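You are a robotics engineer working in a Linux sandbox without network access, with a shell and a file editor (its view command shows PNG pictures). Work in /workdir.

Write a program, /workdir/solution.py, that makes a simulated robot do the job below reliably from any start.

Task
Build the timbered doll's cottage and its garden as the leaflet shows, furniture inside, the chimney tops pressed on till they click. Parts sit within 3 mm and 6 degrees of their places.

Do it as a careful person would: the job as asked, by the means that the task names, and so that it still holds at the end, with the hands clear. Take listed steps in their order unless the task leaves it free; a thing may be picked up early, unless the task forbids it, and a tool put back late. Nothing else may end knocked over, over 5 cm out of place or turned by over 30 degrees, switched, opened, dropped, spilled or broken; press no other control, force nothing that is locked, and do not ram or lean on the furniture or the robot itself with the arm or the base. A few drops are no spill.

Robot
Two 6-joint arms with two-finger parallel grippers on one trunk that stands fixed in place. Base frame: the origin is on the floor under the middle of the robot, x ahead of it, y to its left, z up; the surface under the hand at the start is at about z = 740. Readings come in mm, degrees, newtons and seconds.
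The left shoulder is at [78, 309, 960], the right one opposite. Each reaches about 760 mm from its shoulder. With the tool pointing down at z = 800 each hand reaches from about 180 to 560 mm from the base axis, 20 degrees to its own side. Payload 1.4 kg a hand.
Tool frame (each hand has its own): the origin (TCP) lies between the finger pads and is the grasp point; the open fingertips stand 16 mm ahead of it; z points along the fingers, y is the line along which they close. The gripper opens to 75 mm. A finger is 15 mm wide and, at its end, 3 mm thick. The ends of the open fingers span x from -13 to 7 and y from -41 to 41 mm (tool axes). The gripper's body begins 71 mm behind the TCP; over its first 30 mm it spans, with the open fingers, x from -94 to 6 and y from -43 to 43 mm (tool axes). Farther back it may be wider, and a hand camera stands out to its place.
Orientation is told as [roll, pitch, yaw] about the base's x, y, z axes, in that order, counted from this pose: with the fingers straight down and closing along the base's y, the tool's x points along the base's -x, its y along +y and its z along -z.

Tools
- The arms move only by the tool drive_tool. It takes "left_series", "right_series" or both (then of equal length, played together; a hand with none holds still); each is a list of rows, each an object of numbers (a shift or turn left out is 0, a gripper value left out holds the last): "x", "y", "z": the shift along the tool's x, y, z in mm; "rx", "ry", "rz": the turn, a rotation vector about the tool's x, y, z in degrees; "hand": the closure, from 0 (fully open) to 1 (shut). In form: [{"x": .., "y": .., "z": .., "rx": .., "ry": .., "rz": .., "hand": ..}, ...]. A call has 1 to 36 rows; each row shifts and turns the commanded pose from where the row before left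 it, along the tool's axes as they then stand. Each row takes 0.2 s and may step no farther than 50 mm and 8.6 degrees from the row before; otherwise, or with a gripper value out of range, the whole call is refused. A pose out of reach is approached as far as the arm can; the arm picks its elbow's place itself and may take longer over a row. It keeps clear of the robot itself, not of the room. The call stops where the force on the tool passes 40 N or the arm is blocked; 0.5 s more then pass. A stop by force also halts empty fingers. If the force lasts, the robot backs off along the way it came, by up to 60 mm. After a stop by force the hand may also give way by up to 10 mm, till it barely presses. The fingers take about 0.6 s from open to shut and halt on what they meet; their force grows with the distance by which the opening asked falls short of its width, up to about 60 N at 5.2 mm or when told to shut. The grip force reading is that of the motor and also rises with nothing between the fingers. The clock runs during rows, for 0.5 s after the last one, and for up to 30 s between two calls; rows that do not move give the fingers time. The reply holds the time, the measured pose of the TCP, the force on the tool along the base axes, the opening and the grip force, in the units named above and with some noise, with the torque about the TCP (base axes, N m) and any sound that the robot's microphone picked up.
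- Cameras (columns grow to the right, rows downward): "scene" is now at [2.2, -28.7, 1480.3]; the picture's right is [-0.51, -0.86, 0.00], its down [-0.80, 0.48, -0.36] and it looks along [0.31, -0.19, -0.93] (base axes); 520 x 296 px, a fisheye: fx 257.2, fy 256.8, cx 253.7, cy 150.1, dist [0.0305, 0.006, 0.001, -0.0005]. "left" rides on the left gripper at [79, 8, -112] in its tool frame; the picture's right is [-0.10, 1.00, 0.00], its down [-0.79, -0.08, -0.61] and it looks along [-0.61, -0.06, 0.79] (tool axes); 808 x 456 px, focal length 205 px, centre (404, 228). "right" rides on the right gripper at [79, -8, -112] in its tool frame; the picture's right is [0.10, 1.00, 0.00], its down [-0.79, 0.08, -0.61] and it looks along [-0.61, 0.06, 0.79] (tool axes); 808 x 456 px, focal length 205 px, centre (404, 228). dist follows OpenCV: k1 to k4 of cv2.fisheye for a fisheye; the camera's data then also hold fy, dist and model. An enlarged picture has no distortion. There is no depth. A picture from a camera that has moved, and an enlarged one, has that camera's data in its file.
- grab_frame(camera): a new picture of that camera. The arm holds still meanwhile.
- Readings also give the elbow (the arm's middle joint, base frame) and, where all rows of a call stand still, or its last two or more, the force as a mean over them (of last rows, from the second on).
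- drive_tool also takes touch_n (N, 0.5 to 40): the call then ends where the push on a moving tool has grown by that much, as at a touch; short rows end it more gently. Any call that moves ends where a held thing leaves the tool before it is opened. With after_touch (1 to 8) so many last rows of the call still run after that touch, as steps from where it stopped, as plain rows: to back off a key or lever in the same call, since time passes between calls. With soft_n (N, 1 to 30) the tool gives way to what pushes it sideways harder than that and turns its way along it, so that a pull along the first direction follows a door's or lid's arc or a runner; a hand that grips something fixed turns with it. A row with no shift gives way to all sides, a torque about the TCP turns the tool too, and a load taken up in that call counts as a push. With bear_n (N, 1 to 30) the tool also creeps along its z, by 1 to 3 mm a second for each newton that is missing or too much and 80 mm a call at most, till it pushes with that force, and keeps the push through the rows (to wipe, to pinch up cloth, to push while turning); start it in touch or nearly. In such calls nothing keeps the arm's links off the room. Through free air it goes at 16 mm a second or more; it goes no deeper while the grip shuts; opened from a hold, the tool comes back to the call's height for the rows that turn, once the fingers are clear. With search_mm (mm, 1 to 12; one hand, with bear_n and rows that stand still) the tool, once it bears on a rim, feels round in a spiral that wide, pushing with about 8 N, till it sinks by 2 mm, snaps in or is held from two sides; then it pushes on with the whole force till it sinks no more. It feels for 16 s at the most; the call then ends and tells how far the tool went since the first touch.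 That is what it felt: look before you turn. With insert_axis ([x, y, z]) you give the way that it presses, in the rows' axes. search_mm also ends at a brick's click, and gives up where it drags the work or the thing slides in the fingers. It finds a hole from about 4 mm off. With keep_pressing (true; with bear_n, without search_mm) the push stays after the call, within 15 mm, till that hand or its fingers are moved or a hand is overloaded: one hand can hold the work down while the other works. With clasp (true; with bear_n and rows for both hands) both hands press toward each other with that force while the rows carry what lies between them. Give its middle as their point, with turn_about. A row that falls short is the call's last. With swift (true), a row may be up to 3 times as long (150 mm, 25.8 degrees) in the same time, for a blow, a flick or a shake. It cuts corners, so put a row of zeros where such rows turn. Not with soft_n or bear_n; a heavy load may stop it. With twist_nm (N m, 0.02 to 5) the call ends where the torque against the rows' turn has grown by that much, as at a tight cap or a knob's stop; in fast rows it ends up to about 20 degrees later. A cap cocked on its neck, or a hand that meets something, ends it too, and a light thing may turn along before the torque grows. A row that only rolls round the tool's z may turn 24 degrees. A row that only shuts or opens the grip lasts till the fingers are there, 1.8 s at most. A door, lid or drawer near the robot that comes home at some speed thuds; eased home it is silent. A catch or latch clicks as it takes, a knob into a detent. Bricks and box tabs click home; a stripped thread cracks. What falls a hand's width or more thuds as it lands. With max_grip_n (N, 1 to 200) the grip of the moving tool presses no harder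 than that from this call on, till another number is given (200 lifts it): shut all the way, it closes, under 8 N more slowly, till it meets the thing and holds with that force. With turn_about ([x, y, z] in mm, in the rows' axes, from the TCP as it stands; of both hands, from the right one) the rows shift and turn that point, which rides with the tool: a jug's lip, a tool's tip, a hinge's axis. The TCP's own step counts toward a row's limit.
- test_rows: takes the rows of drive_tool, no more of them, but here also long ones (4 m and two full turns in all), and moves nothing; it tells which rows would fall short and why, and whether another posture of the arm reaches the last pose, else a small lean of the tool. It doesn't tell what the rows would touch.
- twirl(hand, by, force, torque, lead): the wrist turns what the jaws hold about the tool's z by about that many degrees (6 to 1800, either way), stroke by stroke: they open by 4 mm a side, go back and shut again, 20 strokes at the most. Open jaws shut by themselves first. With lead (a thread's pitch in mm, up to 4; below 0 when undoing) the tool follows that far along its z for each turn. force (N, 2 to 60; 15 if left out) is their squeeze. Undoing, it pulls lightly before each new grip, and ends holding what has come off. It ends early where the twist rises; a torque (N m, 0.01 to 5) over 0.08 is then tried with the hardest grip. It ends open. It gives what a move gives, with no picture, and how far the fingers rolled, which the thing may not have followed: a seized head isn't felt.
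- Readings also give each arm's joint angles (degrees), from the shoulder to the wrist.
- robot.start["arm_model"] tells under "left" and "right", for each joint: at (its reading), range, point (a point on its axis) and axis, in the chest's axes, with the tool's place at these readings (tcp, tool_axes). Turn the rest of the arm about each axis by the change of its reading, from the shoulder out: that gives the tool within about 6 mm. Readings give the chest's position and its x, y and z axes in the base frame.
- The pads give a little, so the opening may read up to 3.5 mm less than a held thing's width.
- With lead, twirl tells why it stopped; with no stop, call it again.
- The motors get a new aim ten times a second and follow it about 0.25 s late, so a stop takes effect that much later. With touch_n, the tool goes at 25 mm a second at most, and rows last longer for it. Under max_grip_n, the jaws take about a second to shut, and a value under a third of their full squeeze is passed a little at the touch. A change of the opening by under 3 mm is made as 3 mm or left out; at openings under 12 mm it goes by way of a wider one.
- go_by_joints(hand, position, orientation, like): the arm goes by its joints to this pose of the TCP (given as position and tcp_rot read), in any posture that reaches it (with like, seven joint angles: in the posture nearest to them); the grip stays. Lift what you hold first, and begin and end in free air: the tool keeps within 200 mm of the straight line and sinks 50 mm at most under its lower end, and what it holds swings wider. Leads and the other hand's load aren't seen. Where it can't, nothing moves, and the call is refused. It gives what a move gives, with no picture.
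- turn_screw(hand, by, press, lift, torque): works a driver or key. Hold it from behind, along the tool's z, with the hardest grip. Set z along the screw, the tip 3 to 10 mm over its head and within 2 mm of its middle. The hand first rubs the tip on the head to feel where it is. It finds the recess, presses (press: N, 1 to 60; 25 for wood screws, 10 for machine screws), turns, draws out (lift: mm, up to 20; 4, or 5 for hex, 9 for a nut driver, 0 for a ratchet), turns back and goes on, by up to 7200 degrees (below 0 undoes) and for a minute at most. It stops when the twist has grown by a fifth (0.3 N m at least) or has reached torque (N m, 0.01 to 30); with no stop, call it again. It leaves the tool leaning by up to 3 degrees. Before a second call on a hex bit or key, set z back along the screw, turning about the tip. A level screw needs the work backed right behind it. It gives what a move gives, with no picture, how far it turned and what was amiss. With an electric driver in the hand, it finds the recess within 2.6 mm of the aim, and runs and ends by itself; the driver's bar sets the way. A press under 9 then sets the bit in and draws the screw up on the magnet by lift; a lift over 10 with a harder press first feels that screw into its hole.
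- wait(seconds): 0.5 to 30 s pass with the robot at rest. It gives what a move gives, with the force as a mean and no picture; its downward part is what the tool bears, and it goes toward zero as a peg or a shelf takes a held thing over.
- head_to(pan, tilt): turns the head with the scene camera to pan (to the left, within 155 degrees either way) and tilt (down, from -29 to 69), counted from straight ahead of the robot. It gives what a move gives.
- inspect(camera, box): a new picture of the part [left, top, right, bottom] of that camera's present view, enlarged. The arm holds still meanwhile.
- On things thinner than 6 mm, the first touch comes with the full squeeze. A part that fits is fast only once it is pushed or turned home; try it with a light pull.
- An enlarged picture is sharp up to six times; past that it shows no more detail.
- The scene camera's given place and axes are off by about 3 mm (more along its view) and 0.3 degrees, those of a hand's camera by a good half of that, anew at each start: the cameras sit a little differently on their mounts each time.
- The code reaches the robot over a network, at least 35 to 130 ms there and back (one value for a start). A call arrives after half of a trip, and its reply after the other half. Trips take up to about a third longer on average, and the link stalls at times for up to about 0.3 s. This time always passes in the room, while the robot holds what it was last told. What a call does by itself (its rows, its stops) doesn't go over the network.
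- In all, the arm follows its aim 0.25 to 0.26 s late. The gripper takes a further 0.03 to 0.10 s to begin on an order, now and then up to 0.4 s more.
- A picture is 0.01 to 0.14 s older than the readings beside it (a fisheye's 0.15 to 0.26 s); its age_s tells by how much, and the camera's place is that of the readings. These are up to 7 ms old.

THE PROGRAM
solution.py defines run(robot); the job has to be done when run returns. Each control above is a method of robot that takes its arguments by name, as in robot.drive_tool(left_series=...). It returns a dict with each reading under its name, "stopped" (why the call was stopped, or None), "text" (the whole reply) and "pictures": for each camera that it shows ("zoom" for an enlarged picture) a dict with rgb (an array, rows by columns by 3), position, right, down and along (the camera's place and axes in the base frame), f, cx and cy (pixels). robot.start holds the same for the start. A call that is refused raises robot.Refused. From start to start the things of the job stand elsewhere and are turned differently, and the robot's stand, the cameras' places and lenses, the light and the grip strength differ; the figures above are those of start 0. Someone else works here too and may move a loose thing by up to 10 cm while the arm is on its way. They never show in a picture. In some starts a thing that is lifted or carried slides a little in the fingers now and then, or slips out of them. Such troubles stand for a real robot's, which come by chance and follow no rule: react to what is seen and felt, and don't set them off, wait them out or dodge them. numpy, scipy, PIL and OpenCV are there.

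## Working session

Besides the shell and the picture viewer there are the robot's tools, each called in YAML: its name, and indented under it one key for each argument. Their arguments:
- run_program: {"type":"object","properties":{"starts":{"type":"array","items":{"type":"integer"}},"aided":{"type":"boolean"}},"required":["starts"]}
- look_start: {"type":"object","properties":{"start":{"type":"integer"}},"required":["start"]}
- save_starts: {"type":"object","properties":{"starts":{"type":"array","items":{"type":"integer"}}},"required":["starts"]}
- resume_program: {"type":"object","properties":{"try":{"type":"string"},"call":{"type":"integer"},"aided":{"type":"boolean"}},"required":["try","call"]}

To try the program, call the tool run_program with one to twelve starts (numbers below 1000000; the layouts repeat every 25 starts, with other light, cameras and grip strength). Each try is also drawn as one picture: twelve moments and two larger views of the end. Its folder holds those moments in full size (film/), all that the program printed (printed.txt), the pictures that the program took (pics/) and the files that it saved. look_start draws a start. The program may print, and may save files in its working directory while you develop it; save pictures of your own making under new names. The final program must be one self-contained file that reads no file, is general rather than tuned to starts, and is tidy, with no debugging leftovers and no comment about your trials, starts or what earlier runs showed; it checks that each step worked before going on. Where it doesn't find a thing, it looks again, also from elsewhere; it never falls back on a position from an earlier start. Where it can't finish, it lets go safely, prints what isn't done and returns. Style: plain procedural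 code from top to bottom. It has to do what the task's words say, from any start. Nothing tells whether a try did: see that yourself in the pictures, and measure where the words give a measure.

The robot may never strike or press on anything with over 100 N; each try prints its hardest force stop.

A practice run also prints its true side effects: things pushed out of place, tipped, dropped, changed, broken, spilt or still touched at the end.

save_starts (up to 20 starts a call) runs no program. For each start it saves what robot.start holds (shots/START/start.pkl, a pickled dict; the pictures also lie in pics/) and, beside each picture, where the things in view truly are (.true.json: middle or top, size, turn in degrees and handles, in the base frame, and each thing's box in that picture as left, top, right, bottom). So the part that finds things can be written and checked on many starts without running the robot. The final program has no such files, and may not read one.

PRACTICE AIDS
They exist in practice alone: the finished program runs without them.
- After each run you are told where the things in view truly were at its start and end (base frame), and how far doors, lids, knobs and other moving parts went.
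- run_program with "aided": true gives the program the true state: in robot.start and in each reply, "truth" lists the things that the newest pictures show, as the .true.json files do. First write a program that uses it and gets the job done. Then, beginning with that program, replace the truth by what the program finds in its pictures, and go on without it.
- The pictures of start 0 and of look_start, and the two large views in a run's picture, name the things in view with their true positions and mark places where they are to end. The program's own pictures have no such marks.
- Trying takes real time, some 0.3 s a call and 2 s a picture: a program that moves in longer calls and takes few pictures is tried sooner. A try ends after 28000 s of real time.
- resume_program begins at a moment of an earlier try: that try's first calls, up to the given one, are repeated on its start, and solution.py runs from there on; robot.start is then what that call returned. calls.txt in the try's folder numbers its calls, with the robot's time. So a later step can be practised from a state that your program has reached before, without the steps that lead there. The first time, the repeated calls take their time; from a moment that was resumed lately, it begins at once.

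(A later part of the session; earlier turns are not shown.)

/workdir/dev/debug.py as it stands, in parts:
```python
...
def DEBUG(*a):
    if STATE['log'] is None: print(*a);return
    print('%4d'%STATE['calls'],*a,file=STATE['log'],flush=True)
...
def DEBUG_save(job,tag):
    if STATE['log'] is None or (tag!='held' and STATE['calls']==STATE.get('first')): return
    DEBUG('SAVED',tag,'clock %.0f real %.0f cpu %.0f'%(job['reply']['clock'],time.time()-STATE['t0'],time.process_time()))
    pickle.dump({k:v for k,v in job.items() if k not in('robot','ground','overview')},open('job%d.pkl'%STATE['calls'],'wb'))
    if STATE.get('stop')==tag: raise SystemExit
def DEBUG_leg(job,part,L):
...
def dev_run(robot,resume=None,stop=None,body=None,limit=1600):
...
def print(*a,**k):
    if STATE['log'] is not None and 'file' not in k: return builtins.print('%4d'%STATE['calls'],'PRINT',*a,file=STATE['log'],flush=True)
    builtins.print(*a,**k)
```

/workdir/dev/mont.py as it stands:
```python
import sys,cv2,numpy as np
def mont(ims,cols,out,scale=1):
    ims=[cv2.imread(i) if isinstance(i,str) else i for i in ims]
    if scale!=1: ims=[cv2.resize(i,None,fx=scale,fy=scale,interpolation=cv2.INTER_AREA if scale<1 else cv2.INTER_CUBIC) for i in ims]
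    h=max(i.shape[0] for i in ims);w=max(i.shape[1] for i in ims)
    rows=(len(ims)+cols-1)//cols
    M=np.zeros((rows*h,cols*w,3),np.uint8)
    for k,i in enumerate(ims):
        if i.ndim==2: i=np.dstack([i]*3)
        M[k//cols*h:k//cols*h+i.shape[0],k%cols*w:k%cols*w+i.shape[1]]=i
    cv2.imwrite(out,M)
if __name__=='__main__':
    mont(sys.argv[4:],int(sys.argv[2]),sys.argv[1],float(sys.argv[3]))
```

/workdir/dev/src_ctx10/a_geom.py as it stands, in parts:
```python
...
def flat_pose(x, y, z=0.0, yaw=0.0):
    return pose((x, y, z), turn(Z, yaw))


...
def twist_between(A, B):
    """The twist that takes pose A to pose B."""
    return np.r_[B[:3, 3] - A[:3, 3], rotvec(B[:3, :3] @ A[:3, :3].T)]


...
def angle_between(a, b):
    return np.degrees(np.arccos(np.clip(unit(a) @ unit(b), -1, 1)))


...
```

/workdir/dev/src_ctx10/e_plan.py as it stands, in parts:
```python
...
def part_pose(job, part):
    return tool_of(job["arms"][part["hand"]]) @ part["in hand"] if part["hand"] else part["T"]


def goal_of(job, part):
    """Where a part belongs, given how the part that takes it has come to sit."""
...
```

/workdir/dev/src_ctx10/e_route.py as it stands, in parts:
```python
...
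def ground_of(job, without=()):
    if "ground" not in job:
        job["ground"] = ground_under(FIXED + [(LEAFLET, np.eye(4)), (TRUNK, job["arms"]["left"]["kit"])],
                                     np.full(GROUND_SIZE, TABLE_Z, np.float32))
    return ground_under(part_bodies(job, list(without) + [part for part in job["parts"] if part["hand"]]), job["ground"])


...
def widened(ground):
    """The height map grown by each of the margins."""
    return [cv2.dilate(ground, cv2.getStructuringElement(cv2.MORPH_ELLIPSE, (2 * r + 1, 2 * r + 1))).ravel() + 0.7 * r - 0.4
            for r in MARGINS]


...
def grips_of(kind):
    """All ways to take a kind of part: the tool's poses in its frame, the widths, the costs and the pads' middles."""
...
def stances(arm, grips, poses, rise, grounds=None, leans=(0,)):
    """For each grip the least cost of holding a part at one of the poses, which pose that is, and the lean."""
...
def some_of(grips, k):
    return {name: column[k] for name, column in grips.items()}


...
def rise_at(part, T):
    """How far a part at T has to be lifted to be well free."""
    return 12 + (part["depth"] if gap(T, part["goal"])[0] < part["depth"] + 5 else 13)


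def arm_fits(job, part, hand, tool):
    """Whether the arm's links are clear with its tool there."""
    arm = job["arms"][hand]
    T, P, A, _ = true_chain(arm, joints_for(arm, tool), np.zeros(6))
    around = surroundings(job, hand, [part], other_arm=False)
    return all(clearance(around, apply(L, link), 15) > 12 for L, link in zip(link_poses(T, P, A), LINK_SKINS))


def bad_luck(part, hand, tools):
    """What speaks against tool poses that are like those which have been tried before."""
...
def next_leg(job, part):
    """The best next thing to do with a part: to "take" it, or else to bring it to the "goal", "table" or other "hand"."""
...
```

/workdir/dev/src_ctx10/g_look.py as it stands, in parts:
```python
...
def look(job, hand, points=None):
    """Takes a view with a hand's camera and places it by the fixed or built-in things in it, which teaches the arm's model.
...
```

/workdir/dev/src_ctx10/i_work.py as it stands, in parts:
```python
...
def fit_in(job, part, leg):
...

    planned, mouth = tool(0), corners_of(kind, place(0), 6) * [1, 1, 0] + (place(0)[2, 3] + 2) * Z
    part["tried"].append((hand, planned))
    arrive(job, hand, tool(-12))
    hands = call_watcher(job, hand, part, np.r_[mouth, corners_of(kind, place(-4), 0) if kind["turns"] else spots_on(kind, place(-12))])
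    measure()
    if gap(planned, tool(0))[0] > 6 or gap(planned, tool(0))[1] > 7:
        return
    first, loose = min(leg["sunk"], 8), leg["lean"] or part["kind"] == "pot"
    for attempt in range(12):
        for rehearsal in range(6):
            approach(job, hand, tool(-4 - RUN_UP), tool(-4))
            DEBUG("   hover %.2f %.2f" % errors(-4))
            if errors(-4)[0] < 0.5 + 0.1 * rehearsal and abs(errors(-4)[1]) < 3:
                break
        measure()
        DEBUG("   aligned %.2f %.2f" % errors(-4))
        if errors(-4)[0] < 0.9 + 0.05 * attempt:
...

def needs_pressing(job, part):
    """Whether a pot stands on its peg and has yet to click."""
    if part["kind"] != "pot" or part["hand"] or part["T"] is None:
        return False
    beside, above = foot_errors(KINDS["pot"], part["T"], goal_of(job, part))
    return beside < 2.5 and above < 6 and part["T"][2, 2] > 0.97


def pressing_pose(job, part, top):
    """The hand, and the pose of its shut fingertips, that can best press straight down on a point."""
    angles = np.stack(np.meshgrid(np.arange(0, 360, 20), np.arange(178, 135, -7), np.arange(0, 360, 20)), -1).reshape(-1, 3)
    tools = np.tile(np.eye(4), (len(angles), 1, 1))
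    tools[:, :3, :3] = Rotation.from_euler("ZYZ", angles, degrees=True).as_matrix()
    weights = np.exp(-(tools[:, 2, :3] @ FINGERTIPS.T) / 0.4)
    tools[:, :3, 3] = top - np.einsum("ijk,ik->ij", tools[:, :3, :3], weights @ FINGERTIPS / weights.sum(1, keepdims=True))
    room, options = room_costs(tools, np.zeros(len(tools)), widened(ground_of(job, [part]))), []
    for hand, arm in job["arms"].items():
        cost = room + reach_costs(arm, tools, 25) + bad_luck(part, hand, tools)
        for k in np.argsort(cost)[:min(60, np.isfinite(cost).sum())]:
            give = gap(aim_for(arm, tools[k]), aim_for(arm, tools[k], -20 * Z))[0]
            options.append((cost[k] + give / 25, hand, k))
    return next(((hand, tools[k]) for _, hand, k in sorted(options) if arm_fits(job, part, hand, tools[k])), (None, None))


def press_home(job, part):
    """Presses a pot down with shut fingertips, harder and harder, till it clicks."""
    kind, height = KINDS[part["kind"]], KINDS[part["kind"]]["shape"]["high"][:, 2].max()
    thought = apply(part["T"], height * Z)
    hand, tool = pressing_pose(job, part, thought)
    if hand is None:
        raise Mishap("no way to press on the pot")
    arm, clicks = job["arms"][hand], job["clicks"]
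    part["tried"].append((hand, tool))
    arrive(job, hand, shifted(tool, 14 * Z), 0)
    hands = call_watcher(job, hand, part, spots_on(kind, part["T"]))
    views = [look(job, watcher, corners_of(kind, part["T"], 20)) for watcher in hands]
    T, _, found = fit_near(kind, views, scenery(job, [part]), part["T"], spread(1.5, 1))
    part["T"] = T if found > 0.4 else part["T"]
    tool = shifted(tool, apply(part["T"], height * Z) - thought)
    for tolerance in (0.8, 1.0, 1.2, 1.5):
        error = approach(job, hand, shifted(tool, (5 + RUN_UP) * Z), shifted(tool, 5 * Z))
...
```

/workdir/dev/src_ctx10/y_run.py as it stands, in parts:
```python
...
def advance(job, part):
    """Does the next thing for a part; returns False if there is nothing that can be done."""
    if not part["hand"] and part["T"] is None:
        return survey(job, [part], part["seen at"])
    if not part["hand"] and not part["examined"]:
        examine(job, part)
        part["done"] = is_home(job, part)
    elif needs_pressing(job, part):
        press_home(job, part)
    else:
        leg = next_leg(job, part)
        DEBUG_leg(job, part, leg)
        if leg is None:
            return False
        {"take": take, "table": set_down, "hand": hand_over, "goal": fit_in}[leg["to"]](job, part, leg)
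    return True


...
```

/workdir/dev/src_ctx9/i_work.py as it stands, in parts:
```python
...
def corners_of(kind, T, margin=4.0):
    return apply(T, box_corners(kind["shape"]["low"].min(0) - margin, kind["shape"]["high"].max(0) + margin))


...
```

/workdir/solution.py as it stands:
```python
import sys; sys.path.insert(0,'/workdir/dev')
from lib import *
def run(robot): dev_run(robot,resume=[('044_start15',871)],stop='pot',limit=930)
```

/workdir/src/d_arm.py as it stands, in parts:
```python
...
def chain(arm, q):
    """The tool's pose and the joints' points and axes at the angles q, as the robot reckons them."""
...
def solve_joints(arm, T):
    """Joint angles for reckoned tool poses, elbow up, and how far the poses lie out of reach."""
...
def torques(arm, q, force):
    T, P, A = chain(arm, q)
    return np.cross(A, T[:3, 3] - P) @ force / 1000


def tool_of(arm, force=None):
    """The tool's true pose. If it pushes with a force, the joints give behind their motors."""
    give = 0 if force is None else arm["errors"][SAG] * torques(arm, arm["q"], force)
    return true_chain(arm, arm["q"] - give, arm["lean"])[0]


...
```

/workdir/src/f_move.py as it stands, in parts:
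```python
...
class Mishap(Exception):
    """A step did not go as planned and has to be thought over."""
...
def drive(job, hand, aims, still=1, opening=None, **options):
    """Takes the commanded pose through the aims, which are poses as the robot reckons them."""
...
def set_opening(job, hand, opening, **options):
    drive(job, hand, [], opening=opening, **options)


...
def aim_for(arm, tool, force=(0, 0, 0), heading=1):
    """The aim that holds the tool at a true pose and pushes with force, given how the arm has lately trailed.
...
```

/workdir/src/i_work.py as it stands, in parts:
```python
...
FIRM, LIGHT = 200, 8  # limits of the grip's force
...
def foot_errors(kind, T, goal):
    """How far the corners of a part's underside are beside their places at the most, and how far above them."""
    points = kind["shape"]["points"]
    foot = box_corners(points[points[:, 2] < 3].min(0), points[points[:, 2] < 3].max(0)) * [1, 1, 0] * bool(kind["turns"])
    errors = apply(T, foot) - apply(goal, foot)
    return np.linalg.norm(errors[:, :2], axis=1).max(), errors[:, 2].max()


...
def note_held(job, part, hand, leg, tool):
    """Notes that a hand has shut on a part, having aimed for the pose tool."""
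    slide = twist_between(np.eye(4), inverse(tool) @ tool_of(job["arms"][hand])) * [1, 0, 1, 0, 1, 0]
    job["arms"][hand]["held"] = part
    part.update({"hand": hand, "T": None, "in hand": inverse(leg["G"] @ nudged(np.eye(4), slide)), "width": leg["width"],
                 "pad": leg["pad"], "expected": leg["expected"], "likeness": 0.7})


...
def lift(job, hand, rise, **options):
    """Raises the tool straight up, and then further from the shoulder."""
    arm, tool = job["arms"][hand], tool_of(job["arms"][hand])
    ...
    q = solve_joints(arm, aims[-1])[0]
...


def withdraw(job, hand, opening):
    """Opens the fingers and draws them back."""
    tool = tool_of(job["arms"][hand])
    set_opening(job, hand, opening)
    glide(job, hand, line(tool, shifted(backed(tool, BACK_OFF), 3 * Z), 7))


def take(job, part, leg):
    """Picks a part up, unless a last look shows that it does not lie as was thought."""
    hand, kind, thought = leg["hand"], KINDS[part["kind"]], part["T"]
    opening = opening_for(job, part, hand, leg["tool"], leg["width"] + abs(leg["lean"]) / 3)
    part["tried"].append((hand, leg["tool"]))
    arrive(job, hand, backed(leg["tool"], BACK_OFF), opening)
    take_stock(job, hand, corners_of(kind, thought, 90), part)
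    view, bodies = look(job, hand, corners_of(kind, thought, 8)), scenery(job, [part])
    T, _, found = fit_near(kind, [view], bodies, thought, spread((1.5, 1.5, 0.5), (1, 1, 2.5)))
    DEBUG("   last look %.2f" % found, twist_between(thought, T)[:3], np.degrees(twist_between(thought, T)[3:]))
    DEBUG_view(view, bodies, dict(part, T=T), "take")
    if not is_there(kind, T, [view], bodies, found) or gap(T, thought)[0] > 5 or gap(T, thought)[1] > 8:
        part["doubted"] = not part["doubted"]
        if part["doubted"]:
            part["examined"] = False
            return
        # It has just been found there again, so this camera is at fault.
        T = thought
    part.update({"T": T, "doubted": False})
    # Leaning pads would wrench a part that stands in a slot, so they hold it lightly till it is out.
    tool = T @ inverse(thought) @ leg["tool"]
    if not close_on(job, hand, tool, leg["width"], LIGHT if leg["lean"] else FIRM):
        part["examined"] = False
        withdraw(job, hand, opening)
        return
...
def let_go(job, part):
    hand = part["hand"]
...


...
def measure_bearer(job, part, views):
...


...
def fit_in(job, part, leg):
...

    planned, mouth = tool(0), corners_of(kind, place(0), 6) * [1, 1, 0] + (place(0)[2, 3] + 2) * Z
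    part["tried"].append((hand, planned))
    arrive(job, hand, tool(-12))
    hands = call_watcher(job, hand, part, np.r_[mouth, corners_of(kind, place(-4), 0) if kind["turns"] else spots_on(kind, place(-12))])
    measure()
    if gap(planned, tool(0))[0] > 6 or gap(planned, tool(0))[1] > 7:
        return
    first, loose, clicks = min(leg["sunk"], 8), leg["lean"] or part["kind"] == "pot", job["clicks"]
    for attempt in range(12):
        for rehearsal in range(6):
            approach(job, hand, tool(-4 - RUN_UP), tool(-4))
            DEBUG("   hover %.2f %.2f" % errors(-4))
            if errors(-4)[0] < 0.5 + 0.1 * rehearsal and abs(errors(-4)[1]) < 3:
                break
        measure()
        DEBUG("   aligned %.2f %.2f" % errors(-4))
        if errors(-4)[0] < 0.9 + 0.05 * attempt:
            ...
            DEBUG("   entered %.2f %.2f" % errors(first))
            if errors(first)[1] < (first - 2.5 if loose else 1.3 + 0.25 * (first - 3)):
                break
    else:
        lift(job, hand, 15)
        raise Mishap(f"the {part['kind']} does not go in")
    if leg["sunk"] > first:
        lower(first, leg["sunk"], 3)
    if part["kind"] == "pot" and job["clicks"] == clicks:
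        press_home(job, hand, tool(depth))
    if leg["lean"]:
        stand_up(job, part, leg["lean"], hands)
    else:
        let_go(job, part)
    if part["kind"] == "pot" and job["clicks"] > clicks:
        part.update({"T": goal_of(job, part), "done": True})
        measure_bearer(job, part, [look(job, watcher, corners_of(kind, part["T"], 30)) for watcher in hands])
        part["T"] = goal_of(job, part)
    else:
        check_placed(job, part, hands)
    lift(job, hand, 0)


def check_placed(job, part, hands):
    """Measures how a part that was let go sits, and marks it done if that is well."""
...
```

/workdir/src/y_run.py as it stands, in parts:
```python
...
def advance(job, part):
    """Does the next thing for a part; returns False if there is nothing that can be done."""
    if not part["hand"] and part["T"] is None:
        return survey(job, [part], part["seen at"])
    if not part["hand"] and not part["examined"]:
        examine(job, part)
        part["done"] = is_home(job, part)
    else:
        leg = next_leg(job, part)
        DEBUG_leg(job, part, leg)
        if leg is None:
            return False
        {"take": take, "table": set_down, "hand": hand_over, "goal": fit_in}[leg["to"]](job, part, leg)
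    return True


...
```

```bash
cd /workdir && for x in "046_start15 883 888" "045_start15 884 889" "044_start14 827 831" "044_start11 787 788"; do set -- $x; echo "== $1"; awk -v a=$2 -v b=$3 '$1>=a && $1<=b && $2!="LOOK"' runs/$1/moves.txt | sed 's/  */ /g' | cut -c1-230; done; grep -h "blocked" runs/*/log.txt | grep REPLY | cut -c1-330 | sed 's/^ *[0-9]* *//' | sort | uniq -c | sort -rn | head
```

```text
== 046_start15
883 1612.8 left 6 [-14.24 -34.29 178.92] q [ 45.47 43.51 104.38 -54.39 120.89 0.48] dq [-0.41 1.55 1.18 2.37 -0.13 0.15] lag [ -4.22 9.53 -32.28] F [-0.5 -1. 3.2] w 10.6
884 1613.6 left 1 [-14.25 -34.39 178.27] q [ 45.38 43.8 104.5 -55.2 120.8 0.41] dq [-0.32 1.7 1.35 3.85 -0.08 0.23] lag [ -6.85 10.99 -40.3 ] F [ 0.3 -0.3 4.7] w 10.6
885 1614.3 left 1 [-14.46 -34.27 177.47] q [ 45.39 43.89 104.59 -55.4 120.8 0.39] dq [-0.31 2.45 1.38 6.37 -0.16 0.17] lag [-10.6 14.45 -56.8 ] F [0.6 0.1 5.9] w 10.6
886 1615.1 left 1 [-14.32 -34.68 176.75] q [ 45.41 43.98 104.44 -55.2 120.79 0.39] dq [-0.32 3.19 1.6 8.62 -0.24 0.12] lag [-15.18 18.92 -73.23] F [-3.3 2.3 7.8] w 10.6
887 1616.4 left 1 [-13.62 -35.89 183.94] q [ 45.44 43.97 104.48 -57.1 120.87 0.51] dq [-0.36 3.99 1.76 12.88 -0.45 -0.06] lag [-21.31 25.08 -96.9 ] F [-0.5 0.2 0.4] w 10.6
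888 1617.1 left 1 [-14.08 -35.52 181.13] q [ 45.45 43.97 104.49 -56.41 120.91 0.59] dq [-0.02 -0.01 -0.02 -0.68 -0.04 -0.07] lag [ 0.55 -0.4 2.7 ] F [-0.5 0.8 -0.1] w 10.6
== 045_start15
884 1615.1 left 6 [-13.44 -34.3 178.71] q [ 45.29 43.89 104.28 -55.11 120.79 0.51] dq [-0.3 1.25 1.16 3.4 -0.14 0.45] lag [ -5.57 8.95 -32.98] F [ 0.5 -0.6 4.5] w 10.6
885 1616.0 left 2 [-13.52 -34.2 178.24] q [ 45.29 44.07 104.4 -55.72 120.8 0.51] dq [-0.3 1.5 1.34 4.67 -0.19 0.46] lag [ -7.6 10.83 -41.2 ] F [ 0.4 -0.7 4.6] w 10.6
886 1617.0 left 2 [-13.63 -34.53 177.73] q [ 45.32 44.17 104.38 -55.81 120.8 0.59] dq [-0.23 2.35 1.8 6.18 -0.18 0.4 ] lag [-12.18 14.55 -57.96] F [-1.3 0.2 6.6] w 10.6
887 1618.0 left 2 [-13.94 -34.58 176.88] q [ 45.35 44.56 104.61 -57. 120.81 0.51] dq [-0.2 2.87 2.13 8.73 -0.21 0.5 ] lag [-17.12 18.9 -73.99] F [-0.6 0.1 7.4] w 10.6
888 1619.5 left 2 [-13.2 -35.18 183.68] q [ 45.33 44.66 104.77 -59.32 120.87 0.78] dq [-0.14 3.66 2.53 12.41 -0.32 0.24] lag [-23.66 24.46 -97.25] F [-0.6 -0.6 0.4] w 10.6
889 1620.2 left 1 [-13.49 -34.99 181.2 ] q [ 45.34 44.68 104.75 -58.7 120.91 0.81] dq [-0.02 -0.03 0.02 -0.6 -0.04 -0.02] lag [ 0.38 -0.23 2.39] F [-0.5 0.1 0.1] w 10.6
== 044_start14
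827 1619.1 right 3 [ 3.05 -39.77 195.79] q [18.34 30.45 72.52 65.79 88.17 0.71] dq [ 0.01 2.43 1.67 -0.01 0.42 -0.15] lag [ -7.41 -3.8 -23.56] F [ 1.3 0.5 10.3] w 0.0
828 1620.3 right 3 [ 2.26 -40.27 194.67] q [18.32 30.38 72.86 65.66 88.21 0.71] dq [ 0.03 3.33 1.87 0.13 0.47 -0.16] lag [ -9.53 -4.57 -30.31] F [-2.6 -0.9 8.1] w 0.0
829 1621.6 right 3 [ 2.34 -40.13 194.2 ] q [18.25 30.42 72.91 65.58 88.13 0.68] dq [ 0.09 4.13 2.37 0.23 0.64 -0.15] lag [-12.82 -5.65 -37.52] F [ 1.2 -0.2 14.2] w 0.0
830 1622.8 right 3 [ 2.48 -40.19 193.57] q [18.36 30.49 72.97 65.49 88.17 0.69] dq [-0.01 4.9 2.85 0.34 0.69 -0.19] lag [-15.94 -7.63 -44.33] F [ 1.2 1.3 16.8] w 0.0
831 1624.0 right 3 [ 2.34 -40.44 192.41] q [18.32 30.79 72.78 65.7 88.11 0.67] dq [ 0.03 5.44 3.59 0.16 0.83 -0.19] lag [-19.23 -8.88 -50.58] F [-0.4 0.5 17.1] w 0.0
== 044_start11
787 1457.8 right 3 [ 0. -35.6 196.15] q [24.15 36.24 64.95 58.83 99.18 22.7 ] dq [ 0.12 3.24 1.92 1.3 -0.41 -0.06] lag [-14.92 -4.39 -35.45] F [-2.4 -1. 6.8] w 0.0
788 1459.0 right 3 [ 0.45 -34.92 194.48] q [24.18 36.55 64.8 58.77 99.11 22.68] dq [ 0.09 3.89 2.69 1.69 -0.51 -0.03] lag [-20.35 -6.8 -44.08] F [-2.4 -0.7 9.4] w 0.0
      2 REPLY right stopped in row 4 (right hand): the arm was blocked (arm near the robot's body); the commanded pose is now the measured one ["stopped in row 4 (right hand): the arm was blocked (arm near the robot's body); the commanded pose is now the measured one"]
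      2 REPLY right stopped in row 3 (right hand): the arm was blocked (hand on something outside); the commanded pose is now the measured one ['stopped in row 3 (right hand): the arm was blocked (hand on something outside); the commanded pose is now the measured one']
      1 REPLY right stopped in row 5 (right hand): the arm was blocked (arm near the robot's body); the commanded pose is now the measured one ["stopped in row 5 (right hand): the arm was blocked (arm near the robot's body); the commanded pose is now the measured one"]
      1 REPLY right stopped in row 3 (right hand): the arm was blocked; the commanded pose is now the measured one ['stops so far: 1', 'stopped in row 3 (right hand): the arm was blocked; the commanded pose is now the measured one']
      1 REPLY right stopped in row 3 (right hand): the arm was blocked; the commanded pose is now the measured one ['heard: snap', 'stops so far: 2', 'stopped in row 3 (right hand): the arm was blocked; the commanded pose is now the measured one']
      1 REPLY right stopped in row 3 (right hand): the arm was blocked (hand on the other arm); the commanded pose is now the measured one ['stopped in row 3 (right hand): the arm was blocked (hand on the other arm); the commanded pose is now the measured one']
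      1 REPLY left stopped in row 3 (left hand): the arm was blocked; the commanded pose is now the measured one ['stops so far: 6', 'stopped in row 3 (left hand): the arm was blocked; the commanded pose is now the measured one']
      1 REPLY left stopped in row 3 (left hand): the arm was blocked; the commanded pose is now the measured one ['stops so far: 5', 'stopped in row 3 (left hand): the arm was blocked; the commanded pose is now the measured one']
      1 REPLY left stopped in row 3 (left hand): the arm was blocked; the commanded pose is now the measured one ['stops so far: 4', 'stopped in row 3 (left hand): the arm was blocked; the commanded pose is now the measured one']
      1 REPLY left stopped in row 3 (left hand): the arm was blocked; the commanded pose is now the measured one ['stops so far: 3', 'stopped in row 3 (left hand): the arm was blocked; the commanded pose is now the measured one']
```

```bash
cd /workdir && cat > dev/x4.py <<'E'
from lib import *
import lib
def bear_down(job, hand, tool, newtons):
    arm = job["arms"][hand]
    drive(job, hand, [aim_for(arm, tool, -Z * newtons)], still=2)
    T,P,A=chain(arm,arm['q']);r=job['reply']
    tau=-(np.cross(A,T[:3,3]-P)@arm['force']/1000+A@np.array(r[hand+'_moment']))
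    DEBUG('N',newtons,'q',arm['q'],'dq',solve_joints(arm,arm['aim'])[0]-arm['q'],'tau',tau,'want',torques(arm,arm['q'],-Z*newtons),'F',arm['force'],'M',r[hand+'_moment'],job['clicks'])
    return twist_between(tool_of(arm),tool)*0
def press_home(job,hand,tool):
    try:
        for n in (0,2,4,6,8,9,10,11,12,13): bear_down(job,hand,tool,n)
    except Mishap as m: DEBUG(m)
    raise SystemExit
lib.press_home=press_home
def run(robot): dev_run(robot,resume=[('044_start15',871)],limit=930)
E
printf 'import sys; sys.path.insert(0,"/workdir/dev")\nfrom x4 import run\n' > solution.py
```

```text
(no output)
```

resume_program:
  try: "044_start15"
  call: 871

```text
start 15: the program ran to its end; ended at 1628 s after 21 calls; force stops 0; side effects: cottage pot a is still touched; picture: runs/047_start15/film.png
truly, at the start (base frame, mm): long wall panel middle [578.0, 202.0, 778.0], turned -90.0 degrees; red door panel middle [526.0, 290.0, 778.0], turned -90.0 degrees; side wall panel middle [474.0, 170.0, 778.0], turned -90.0 degrees; window panel middle [474.0, 290.0, 778.0], turned -90.0 degrees; side wall panel middle [526.0, 170.0, 778.0], turned -90.0 degrees; window panel middle [422.0, 152.0, 778.0], turned -90.0 degrees; brick fireplace middle [343.0, 340.0, 772.0], turned 82.0 degrees; stair flight middle [500.0, 211.0, 773.0], turned 95.0 degrees; loft floor middle [342.0, 205.0, 763.0], turned -90.0 degrees; gable panel middle [418.0, -245.0, 774.0], turned -90.0 degrees; gable panel middle [470.0, -245.0, 774.0], turned -90.0 degrees; attic cot middle [372.0, -365.0, 757.0], turned -5.0 degrees; slate roof middle [613.0, -334.0, 788.0], turned -11.0 degrees; chimney stack middle [373.0, -179.0, 764.0], turned -139.0 degrees; picket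 fence middle [388.0, 25.0, 763.0], turned -90.0 degrees; picket fence middle [388.0, -85.0, 763.0], turned -90.0 degrees
truly, at the end (base frame, mm): window panel middle [504.0, -75.0, 792.0], turned -90.0 degrees; slate roof middle [545.0, -32.0, 860.0], turned -90.0 degrees; chimney stack middle [545.0, -80.0, 906.0], turned -94.0 degrees; picket fence middle [388.0, -85.0, 763.0], turned -90.0 degrees; tiny apple tree middle [352.0, -17.0, 760.0], turned 178.0 degrees; chimney top middle [546.0, -70.0, 926.0], turned 160.0 degrees; cottage base middle [516.0, -30.0, 787.0], turned -90.0 degrees; brown project board middle [450.0, -30.0, 751.0], turned -90.0 degrees; cottage leaflet middle [756.0, 8.0, 873.0], turned -87.0 degrees
```

```bash
cd /workdir; grep -v "hover\|held\|bearer" runs/047_start15/log.txt | sed 's/  */ /g' | cut -c1-260
```

```text
 871 resumed /workdir/runs/044_start15/job871.pkl
 871 pot goal tilt 89 lean 0 cost 8.0 sunk 7
 886 aligned 0.35 0.82
 887 lowered to 7 errors 1.26 0.85 [-1.2 0.6 5.6]
 887 entered 1.26 0.85
 888 N 0 q [ 44.7 43.65 104.51 -55.29 118.39 0.4 ] dq [-0.12 -0.27 0.44 0.85 0.02 -0.08] tau [-0.53 0.38 0.18 0.12 0.11 -0.02] want [0. 0. 0. 0. 0. 0.] F [-0.9 -0.4 0.7] M [0.01, 0.01, -0.01] 0
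 889 N 2 q [ 44.71 43.68 104.54 -55.21 118.39 0.31] dq [-0.14 0.58 1.01 2.15 -0.05 0.03] tau [-0. 2.22 1.53 0.81 -0.01 0. ] want [ 0. 1.16 0.8 0.44 -0.01 0. ] F [ 0.1 -0.1 3.9] M [0.02, 0.05, 0.01] 0
 890 N 4 q [ 44.74 43.7 104.72 -55.39 118.41 0.3 ] dq [-0.16 1.44 1.44 3.7 -0.13 0.06] tau [-0.46 2.04 1.3 0.73 0.06 0.02] want [ 0. 2.32 1.59 0.87 -0.02 0. ] F [-0.9 -0.3 3.6] M [0.04, 0.0, 0.01] 0
 891 N 6 q [ 44.77 43.79 104.77 -55.51 118.32 0.29] dq [-0.19 2.22 1.99 5.18 -0.11 0.08] tau [ 0.15 3.1 2.23 1.19 -0.02 0.02] want [ 0. 3.48 2.38 1.31 -0.03 0.01] F [ 0.6 -0.1 5.3] M [0.01, -0.02, -0.02] 0
 892 REPLY left stopped in row 3 (left hand): the arm was blocked; the commanded pose is now the measured one ['stopped in row 3 (left hand): the arm was blocked; the commanded pose is now the measured one']
 892 the left arm was stopped: stopped in row 3 (left hand): the arm was blocked; the commanded pose is now the measured one
 892 END cpu 6 real 31
```

```bash
cd /workdir && cat > dev/t.py <<'E'
import sys;sys.path.insert(0,'/workdir/dev');from ed import *
fn('i_work','bear_down','')
fn('i_work','press_home','')
sub('i_work','''    if part["kind"] == "pot" and job["clicks"] == clicks:
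        press_home(job, hand, tool(depth))
''','')
sub('i_work','''    if part["kind"] == "pot" and job["clicks"] > clicks:
        part.update({"T": goal_of(job, part), "done": True})
        measure_bearer(job, part, [look(job, watcher, corners_of(kind, part["T"], 30)) for watcher in hands])
        part["T"] = goal_of(job, part)
    else:
        check_placed(job, part, hands)
''','''    check_placed(job, part, hands)
''')
sub('i_work','''    first, loose, clicks = min(leg["sunk"], 8), leg["lean"] or part["kind"] == "pot", job["clicks"]
''','''    first, loose = min(leg["sunk"], 8), leg["lean"] or part["kind"] == "pot"
''')
sub('i_work','''def take(job, part, leg):
    """Picks a part up, unless a last look shows that it does not lie as was thought."""''','''def grasp(job, part, leg):
    """Shuts a hand on a part, unless a last look shows that it does not lie as was thought; tells whether it is held."""''')
sub('i_work','''            part["examined"] = False
            return
''','''            part["examined"] = False
            return False
''')
sub('i_work','''        withdraw(job, hand, opening)
        return
    note_held(job, part, hand, leg, tool)
    lift(job, hand, rise_at(part, T))
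    if leg["lean"]:
        set_opening(job, hand, 0, max_grip_n=FIRM)
        DEBUG("   tightened", job["arms"][hand]["width"], job["reply"][hand + "_grasp_force"])
''','''        withdraw(job, hand, opening)
        return False
    note_held(job, part, hand, leg, tool)
    return True


def take(job, part, leg):
    if grasp(job, part, leg):
        lift(job, leg["hand"], rise_at(part, part_pose(job, part)))
        if leg["lean"]:
            set_opening(job, leg["hand"], 0, max_grip_n=FIRM)
            DEBUG("   tightened", job["arms"][leg["hand"]]["width"], job["reply"][leg["hand"] + "_grasp_force"])
''')
s=open('/workdir/src/i_work.py').read().rstrip('\n')+'''


def needs_pressing(job, part):
    """Whether a pot stands on its peg and has yet to click."""
    if part["kind"] != "pot" or part["hand"] or part["T"] is None:
        return False
    beside, above = foot_errors(KINDS["pot"], part["T"], goal_of(job, part))
    return beside < 2.5 and above < 5 and part["T"][2, 2] > 0.97


def pressing_grip(job, part):
    """The way to take a standing pot in which the arm is stiffest against a push down, or None."""
    kind, grounds, options = KINDS[part["kind"]], widened(ground_of(job, [part])), []
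    grips = grips_of(kind)
    for hand, arm in job["arms"].items():
        for angle in range(0, 360, 15):
            stance = stances(arm, grips, (part["T"] @ flat_pose(0, 0, 0, angle))[None], 20, grounds)
            cost = stance["cost"] + grips["cost"] + 2 * bad_luck(part, hand, stance["tool"])
            for k in np.argsort(cost)[:min(4, np.isfinite(cost).sum())]:
                give = gap(aim_for(arm, stance["tool"][k]), aim_for(arm, stance["tool"][k], -10 * Z))[0] / 10
                options.append((cost[k] + 2 * give, {**some_of(stance, k), **some_of(grips, k), "hand": hand, "expected": -np.inf}))
    options.sort(key=lambda option: option[0])
    DEBUG("pot press", [(round(c, 1), leg["hand"], round(angle_between(leg["tool"][:3, 2], -Z))) for c, leg in options[:4]])
    return next((leg for _, leg in options if arm_fits(job, part, leg["hand"], leg["tool"])), None)


def bear_down(job, hand, tool, newtons):
    """Pushes straight down at a true pose, and steers against any drift; returns the tool's error.

    What the joints give behind their motors shows as a sinking that the tool does not share.
    """
    arm = job["arms"][hand]
    drive(job, hand, [aim_for(arm, tool, -Z * newtons)], still=0)
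    give = twist_between(tool_of(arm), tool_of(arm, -Z * newtons))
    error = twist_between(tool_of(arm), tool)
    error -= np.clip(error[2] / give[2], 0, 1) * give
    arm["bias"] += error * [0.8, 0.8, 0, 0.4, 0.4, 0.4]
    DEBUG("   pressed", newtons, -error[:3], np.degrees(-error[3:]), "give", give[:3], "bias", arm["bias"][:2], "F", arm["force"], job["clicks"])
    return error


def press_home(job, part):
    """Takes hold of a pot on its peg, presses it down harder and harder till it clicks, and eases off again."""
    leg, clicks = pressing_grip(job, part), job["clicks"]
    if leg is None:
        raise Mishap("no way to press on the pot")
    hand, arm, kind = leg["hand"], job["arms"][leg["hand"]], KINDS[part["kind"]]
    if not grasp(job, part, leg):
        return
    tool = tool_of(arm)
    DEBUG_save(job, "held")
    try:
        for newtons in range(2, 32, 2):
            error = bear_down(job, hand, tool, newtons)
            if job["clicks"] > clicks or np.linalg.norm(error[:2]) > 5 or error[2] > 8:
                break
        for newtons in [*range(newtons - 3, 3, -3), 3, 2, 1]:
            bear_down(job, hand, tool, newtons)
    except Mishap as mishap:
        print(f"pressing the pot: {mishap}")
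    let_go(job, part)
    if job["clicks"] > clicks:
        part.update({"T": goal_of(job, part), "done": True})
        measure_bearer(job, part, [look(job, hand, corners_of(kind, part["T"], 30))])
        part["T"] = goal_of(job, part)
    else:
        check_placed(job, part, [hand])
    lift(job, hand, 0)
'''
open('/workdir/src/i_work.py','w').write(s)
sub('y_run','''    else:
        leg = next_leg(job, part)''','''    elif needs_pressing(job, part):
        press_home(job, part)
    else:
        leg = next_leg(job, part)''')
E
python3 dev/t.py && python3 dev/names.py; dev/go.sh "resume=[('044_start15',871)],stop='barrel',limit=1060"; sed -i "s/    if STATE.get('stop')==tag: raise SystemExit/    if STATE.get('stop')==tag or (STATE.get('stop')=='pots' and sum(p['done'] for p in job['parts'])>=16): raise SystemExit/" dev/debug.py;  dev/go.sh "resume=[('044_start15',871)],stop='pots',limit=1060"
```

```text
unused set()
```

resume_program:
  try: "044_start15"
  call: 871

```text
start 15: the program ran to its end; ended at 1788 s after 138 calls; force stops 0; side effects: none; picture: runs/048_start15/film.png
truly, at the start (base frame, mm): long wall panel middle [578.0, 202.0, 778.0], turned -90.0 degrees; red door panel middle [526.0, 290.0, 778.0], turned -90.0 degrees; side wall panel middle [474.0, 170.0, 778.0], turned -90.0 degrees; window panel middle [474.0, 290.0, 778.0], turned -90.0 degrees; side wall panel middle [526.0, 170.0, 778.0], turned -90.0 degrees; window panel middle [422.0, 152.0, 778.0], turned -90.0 degrees; brick fireplace middle [343.0, 340.0, 772.0], turned 82.0 degrees; stair flight middle [500.0, 211.0, 773.0], turned 95.0 degrees; loft floor middle [342.0, 205.0, 763.0], turned -90.0 degrees; gable panel middle [418.0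, -245.0, 774.0], turned -90.0 degrees; gable panel middle [470.0, -245.0, 774.0], turned -90.0 degrees; attic cot middle [372.0, -365.0, 757.0], turned -5.0 degrees; slate roof middle [613.0, -334.0, 788.0], turned -11.0 degrees; chimney stack middle [373.0, -179.0, 764.0], turned -139.0 degrees; picket fence middle [388.0, 25.0, 763.0], turned -90.0 degrees; picket fence middle [388.0, -85.0, 763.0], turned -90.0 degrees
truly, at the end (base frame, mm): red door panel middle [504.0, -30.0, 792.0], turned -91.0 degrees; side wall panel middle [544.0, -99.0, 792.0], turned 0.0 degrees; window panel middle [504.0, -75.0, 792.0], turned -90.0 degrees; side wall panel middle [544.0, 41.0, 792.0], turned 0.0 degrees; window panel middle [504.0, 16.0, 792.0], turned -90.0 degrees; loft floor middle [544.0, -30.0, 835.0], turned -90.0 degrees; gable panel middle [545.0, 41.0, 851.0], turned 180.0 degrees; gable panel middle [544.0, -99.0, 851.0], turned 180.0 degrees; slate roof middle [544.0, -27.0, 860.0], turned -90.0 degrees; chimney stack middle [544.0, -75.0, 906.0], turned -92.0 degrees; picket fence middle [388.0, 25.0, 763.0], turned -90.0 degrees; picket fence middle [388.0, -85.0, 763.0], turned -90.0 degrees; tiny apple tree middle [352.0, -17.0, 760.0], turned 178.0 degrees; rain butt middle [388.0, 86.0, 761.0], turned 90.0 degrees; chimney top middle [544.0, -65.0, 922.0], turned 160.0 degrees; chimney top middle [543.0, -85.0, 922.0], turned 169.0 degrees
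```

```bash
cd /workdir; grep -v "hover\| q [0-9-]" runs/048_start15/log.txt | sed 's/  */ /g' | cut -c1-200
```

```text
 871 resumed /workdir/runs/044_start15/job871.pkl
 871 pot goal tilt 89 lean 0 cost 8.0 sunk 7
 871 SAVED held clock 1589 real 1 cpu 2
 879 held 0.87 ['0.56', '0.97'] [-0.17 -0.75 -1.44] [-0.67 -0.7 -0.02] sd [0.15 0.16 0.14]
 879 bearer 0.78 [ 0.33 -1.63 0.36] [ 0.54 0.04 179.15]
 883 held 0.82 ['0.62', '0.96'] [0.84 1.39 0.81] [0.01 0.08 0.08] sd [0.16 0.17 0.14]
 883 bearer 0.73 [ 0.48 -1.65 0.43] [ 0.09 -0.02 179.13]
 883 aligned 1.28 0.90
 889 held 0.81 ['0.62', '0.96'] [ 0.32 0.43 -0.68] [0.16 0.02 0.15] sd [0.16 0.16 0.14]
 889 bearer 0.74 [ 0.48 -1.67 0.43] [ 0.09 -0. 179.16]
 889 aligned 1.27 -0.13
 897 held 0.82 ['0.58', '0.96'] [-0.4 -0.74 0.2 ] [ 0.2 -0.15 0.02] sd [0.16 0.17 0.14]
 897 bearer 0.72 [ 0.54 -1.65 0.35] [ -0.06 -0.13 179.16]
 897 aligned 0.23 0.21
 898 lowered to 7 errors 0.71 0.56 [-1. 0.2 4. ]
 898 entered 0.71 0.56
 904 placed 0.71 off 1.76 angle 0.30 [ 0.65 -2.63 1.85]
 905 pot press [(np.float64(14.6), 'right', 30), (np.float64(14.6), 'right', 30), (np.float64(14.6), 'right', 30), (np.float64(14.6), 'right', 30)]
 911 last look 0.71 [-0.23 0.48 0.25] [ 0.18 -0.33 0.01]
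 913 close_on [0.74 1.16 0.19] [-0. -0.38 -0.23]
 914 close_on [-0.18 -1.75 -2.08] [-0.05 0.31 -0.14]
 915 close_on [ 1.06 -1.4 0.43] [ 0.1 -0.19 -0.06]
 916 close_on [ 2.95 -0.65 1.86] [ 0.12 -0.29 -0.05]
 917 grip 10.6 12 57.8
 917 SAVED held clock 1670 real 52 cpu 12
 918 pressed 2 [ 1.44 0.05 -0.01] [ 0.04 -0.32 -0.26] give [0.15 0.14 0.43] bias [ 0.44 -0.11] F [3.4 1.1 5.3] 0
 919 pressed 4 [ 1.18 0.19 -0.26] [-0.01 -0.24 -0.17] give [0.3 0.28 0.86] bias [-0.5 -0.25] F [-5.4 -2.1 2.9] 0
 920 pressed 6 [ 1.31 0.37 -0.19] [ 0.06 -0.29 -0.14] give [0.45 0.42 1.29] bias [-1.55 -0.55] F [-0.9 -0.8 6.2] 0
 921 pressed 8 [ 1.79 0.09 -0.17] [ 0.03 -0.41 -0.19] give [0.61 0.56 1.72] bias [-2.98 -0.63] F [1.9 0.2 9.5] 0
 922 pressed 10 [ 2.14 0.11 -0.24] [ 0.02 -0.56 -0.22] give [0.77 0.69 2.16] bias [-4.69 -0.71] F [ 2.9 1.4 12.6] 0
 923 pressed 12 [ 2.06 0.38 -0.76] [ 0.14 -0.66 -0.18] give [0.92 0.84 2.59] bias [-6.34 -1.02] F [-1. -0.4 13.5] 0
 924 pressed 14 [ 2.13 0.47 -1.08] [ 0.19 -0.74 -0.12] give [1.08 0.98 3.03] bias [-8.04 -1.4 ] F [-2.2 -1. 13.3] 0
 925 pressed 16 [ 2.41 0.37 -0.95] [ 0.18 -0.86 -0.14] give [1.24 1.11 3.46] bias [-9.97 -1.69] F [ 1.2 0.1 17.1] 0
 926 REPLY right None ['heard: snap']
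 926 pressed 18 [ 1.73 0.48 -1.59] [ 0.04 -0.86 -0.19] give [1.39 1.24 3.88] bias [-11.35 -2.07] F [ 0.5 -1. 19.4] 1
 927 pressed 15 [ 1.26 0.28 -1.85] [ 0.04 -0.77 -0.18] give [1.16 1.04 3.23] bias [-12.36 -2.3 ] F [-3.2 -1.8 14.8] 1
 928 pressed 12 [ 1.51 0.16 -1.32] [ 0.1 -0.85 -0.2 ] give [0.94 0.84 2.59] bias [-13.57 -2.43] F [ 1.2 0.4 13.7] 1
 929 pressed 9 [ 0.64 0.16 -1.61] [ 0.1 -0.55 -0.13] give [0.69 0.64 1.94] bias [-14.08 -2.55] F [-4.4 -2.4 6.6] 1
 930 pressed 6 [ 0.25 0.03 -1.64] [ 0.03 -0.39 -0.13] give [0.46 0.42 1.29] bias [-14.28 -2.58] F [-4.9 -2.3 2.9] 1
 931 pressed 3 [-0.89 -0.68 -0.9 ] [-0.21 0.24 -0.14] give [0.22 0.21 0.64] bias [-13.57 -2.03] F [-6.4 -2.1 0.1] 1
 932 pressed 2 [-1.18 -0.6 -0.62] [-0.22 0.23 -0.13] give [0.15 0.14 0.42] bias [-12.63 -1.55] F [4.3 1.2 3.8] 1
 933 pressed 1 [-2. -0.65 -0.59] [-0.27 0.46 -0.03] give [0.07 0.07 0.21] bias [-11.03 -1.03] F [-3.6 -2.4 0.1] 1
 937 bearer 0.61 [-0.47 -0.34 -0.66] [ 0.33 -0.14 179.21]
 938 SAVED pot clock 1689 real 71 cpu 13
 944 examined pot 2 (np.float64(0.7127261700170793), np.float64(0.12770118355605656))
 944 pot take right w12.0 tilt 28 lean 0 total 9.2 at [-152. -261. 5.] then goal tilt 60 lean 0 cost 4.5 sunk 7
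 949 last look 0.66 [-0.12 0.02 0.03] [ 0.02 0.01 -0.28]
 951 close_on [-0.64 3.3 -0.11] [-0.05 0.13 0.32]
 952 close_on [-0.8 0.2 0.13] [-0.04 -0.01 0.46]
 953 grip 10.6 12 58.3
 954 pot goal tilt 60 lean 0 cost 4.5 sunk 7
 954 SAVED held clock 1718 real 87 cpu 17
 963 searched in hand 0.53 -> 0.24 (np.float64(3.4793767147966834), np.float64(13.860879721706933))
 963 held 0.53 ['0.70', '0.92'] [-1.14 -2.65 -1.84] [ 0.04 -0.03 -0.61] sd [0.24 0.65 0.2 ]
 963 bearer 0.66 [-1.48 -3.39 -0.67] [ -0.71 -0.03 179.07]
 967 held 0.65 ['0.38', '0.92'] [-0.21 1.62 0.86] [-0.22 0.54 -0.07] sd [0.26 0.45 0.17]
 967 bearer 0.65 [-1.63 -1.07 0.29] [ 0.27 0. 179.06]
 967 aligned 0.35 -1.25
 968 lowered to 7 errors 1.10 0.16 [ 0.2 -0.6 3.8]
 968 entered 1.10 0.16
 974 placed 0.74 off 2.21 angle 0.37 [-0.17 -0.24 1.63]
 975 pot press [(np.float64(14.2), 'right', 30), (np.float64(14.2), 'right', 30), (np.float64(14.2), 'right', 30), (np.float64(14.3), 'right', 30)]
 980 last look 0.86 [0.16 0.1 0.37] [0.21 0.15 0.02]
 982 close_on [-3.63 5.05 -3.59] [-0.31 0.74 0.24]
 983 close_on [-0.08 1.73 0.03] [-0.08 -0.28 0.11]
 984 close_on [-0.49 -1.31 -1.64] [-0.29 0.25 -0.09]
 985 close_on [ 1.78 -0.43 2.78] [ 0.06 -0.65 -0.15]
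 986 grip 10.8 12 58.4
 986 SAVED held clock 1768 real 121 cpu 24
 987 pressed 2 [ 0.63 -0.07 -0.2 ] [-0.03 -0.17 -0.01] give [0.14 0.17 0.44] bias [-0.09 3.71] F [4.5 1.3 6.1] 1
 988 pressed 4 [ 0.73 0.06 -0.44] [-0.02 -0.11 -0.08] give [0.27 0.34 0.87] bias [-0.67 3.67] F [-3.6 -0.6 5.1] 1
 989 pressed 6 [ 0.88 -0.07 -0.99] [-0.04 -0.13 -0.09] give [0.41 0.5 1.3 ] bias [-1.37 3.73] F [-5.3 -1.7 6.2] 1
 990 pressed 8 [ 1.2 -0.23 -0.86] [-0.04 -0.26 -0.12] give [0.55 0.67 1.74] bias [-2.33 3.91] F [-2.1 -0.5 8.8] 1
 991 pressed 10 [ 1.15 0.02 -1.55] [-0.02 -0.45 -0.12] give [0.7 0.84 2.17] bias [-3.26 3.89] F [-4.9 -2.7 8.4] 1
 992 pressed 12 [ 1.37 0.33 -1.42] [ 0.07 -0.52 -0.07] give [0.84 1. 2.61] bias [-4.35 3.63] F [-2.6 -0.9 12.4] 1
 993 pressed 14 [ 1.35 0.5 -1.57] [ 0.06 -0.56 -0.05] give [0.98 1.17 3.04] bias [-5.43 3.23] F [ 1.5 -0.9 15.8] 1
 994 pressed 16 [ 1.82 0.31 -1.73] [ 0.13 -0.83 -0.07] give [1.14 1.34 3.49] bias [-6.89 2.98] F [-1.2 -0.8 18. ] 1
 995 pressed 18 [ 1.45 0.79 -1.72] [ 0.11 -0.7 -0.02] give [1.26 1.5 3.91] bias [-8.05 2.35] F [-2.6 -0.7 18.1] 1
 996 REPLY right None ['heard: snap']
 996 pressed 20 [ 0.6 0.34 -2.22] [-0.02 -0.56 0.01] give [1.38 1.65 4.31] bias [-8.53 2.08] F [-4.1 -1.4 20. ] 2
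 997 pressed 17 [ 0.71 0.39 -2.24] [ 0.01 -0.53 -0.04] give [1.18 1.41 3.68] bias [-9.09 1.77] F [-0.4 -0.8 17.1] 2
 998 pressed 14 [ 1.01 0.54 -1.84] [ 0.01 -0.52 -0.04] give [0.97 1.17 3.04] bias [-9.9 1.34] F [ 2.1 -0.4 17.1] 2
 999 pressed 11 [ 0.76 0.84 -1.39] [-0.03 -0.13 0.06] give [0.74 0.92 2.38] bias [-10.51 0.66] F [ 2.5 0.5 12.2] 2
1000 pressed 8 [ 0.37 0.86 -1.37] [-0.03 0.06 0.02] give [0.53 0.67 1.73] bias [-10.81 -0.03] F [-2.6 -0.4 6.8] 2
1001 pressed 5 [ 0.3 1.01 -1.59] [0.1 0.1 0.07] give [0.33 0.43 1.08] bias [-11.05 -0.84] F [0.9 0.2 6.4] 2
1002 pressed 3 [-0.35 0.86 -1.97] [ 0.23 -0.24 0.2 ] give [0.21 0.26 0.65] bias [-10.77 -1.53] F [-0.2 0.4 4.8] 2
1003 pressed 2 [-0.53 0.68 -1.76] [ 0.21 -0.22 0.13] give [0.14 0.17 0.44] bias [-10.34 -2.07] F [0.9 0.3 3.3] 2
1004 pressed 1 [-0.99 0.5 -1.65] [ 0.23 -0.07 0.14] give [0.07 0.09 0.22] bias [-9.55 -2.47] F [-1.5 -0.5 1.7] 2
1008 bearer 0.66 [-1.54 0.84 1.25] [ 0.86 0.57 178.74]
1009 SAVED pot clock 1788 real 146 cpu 25
1009 END cpu 25 real 146
```

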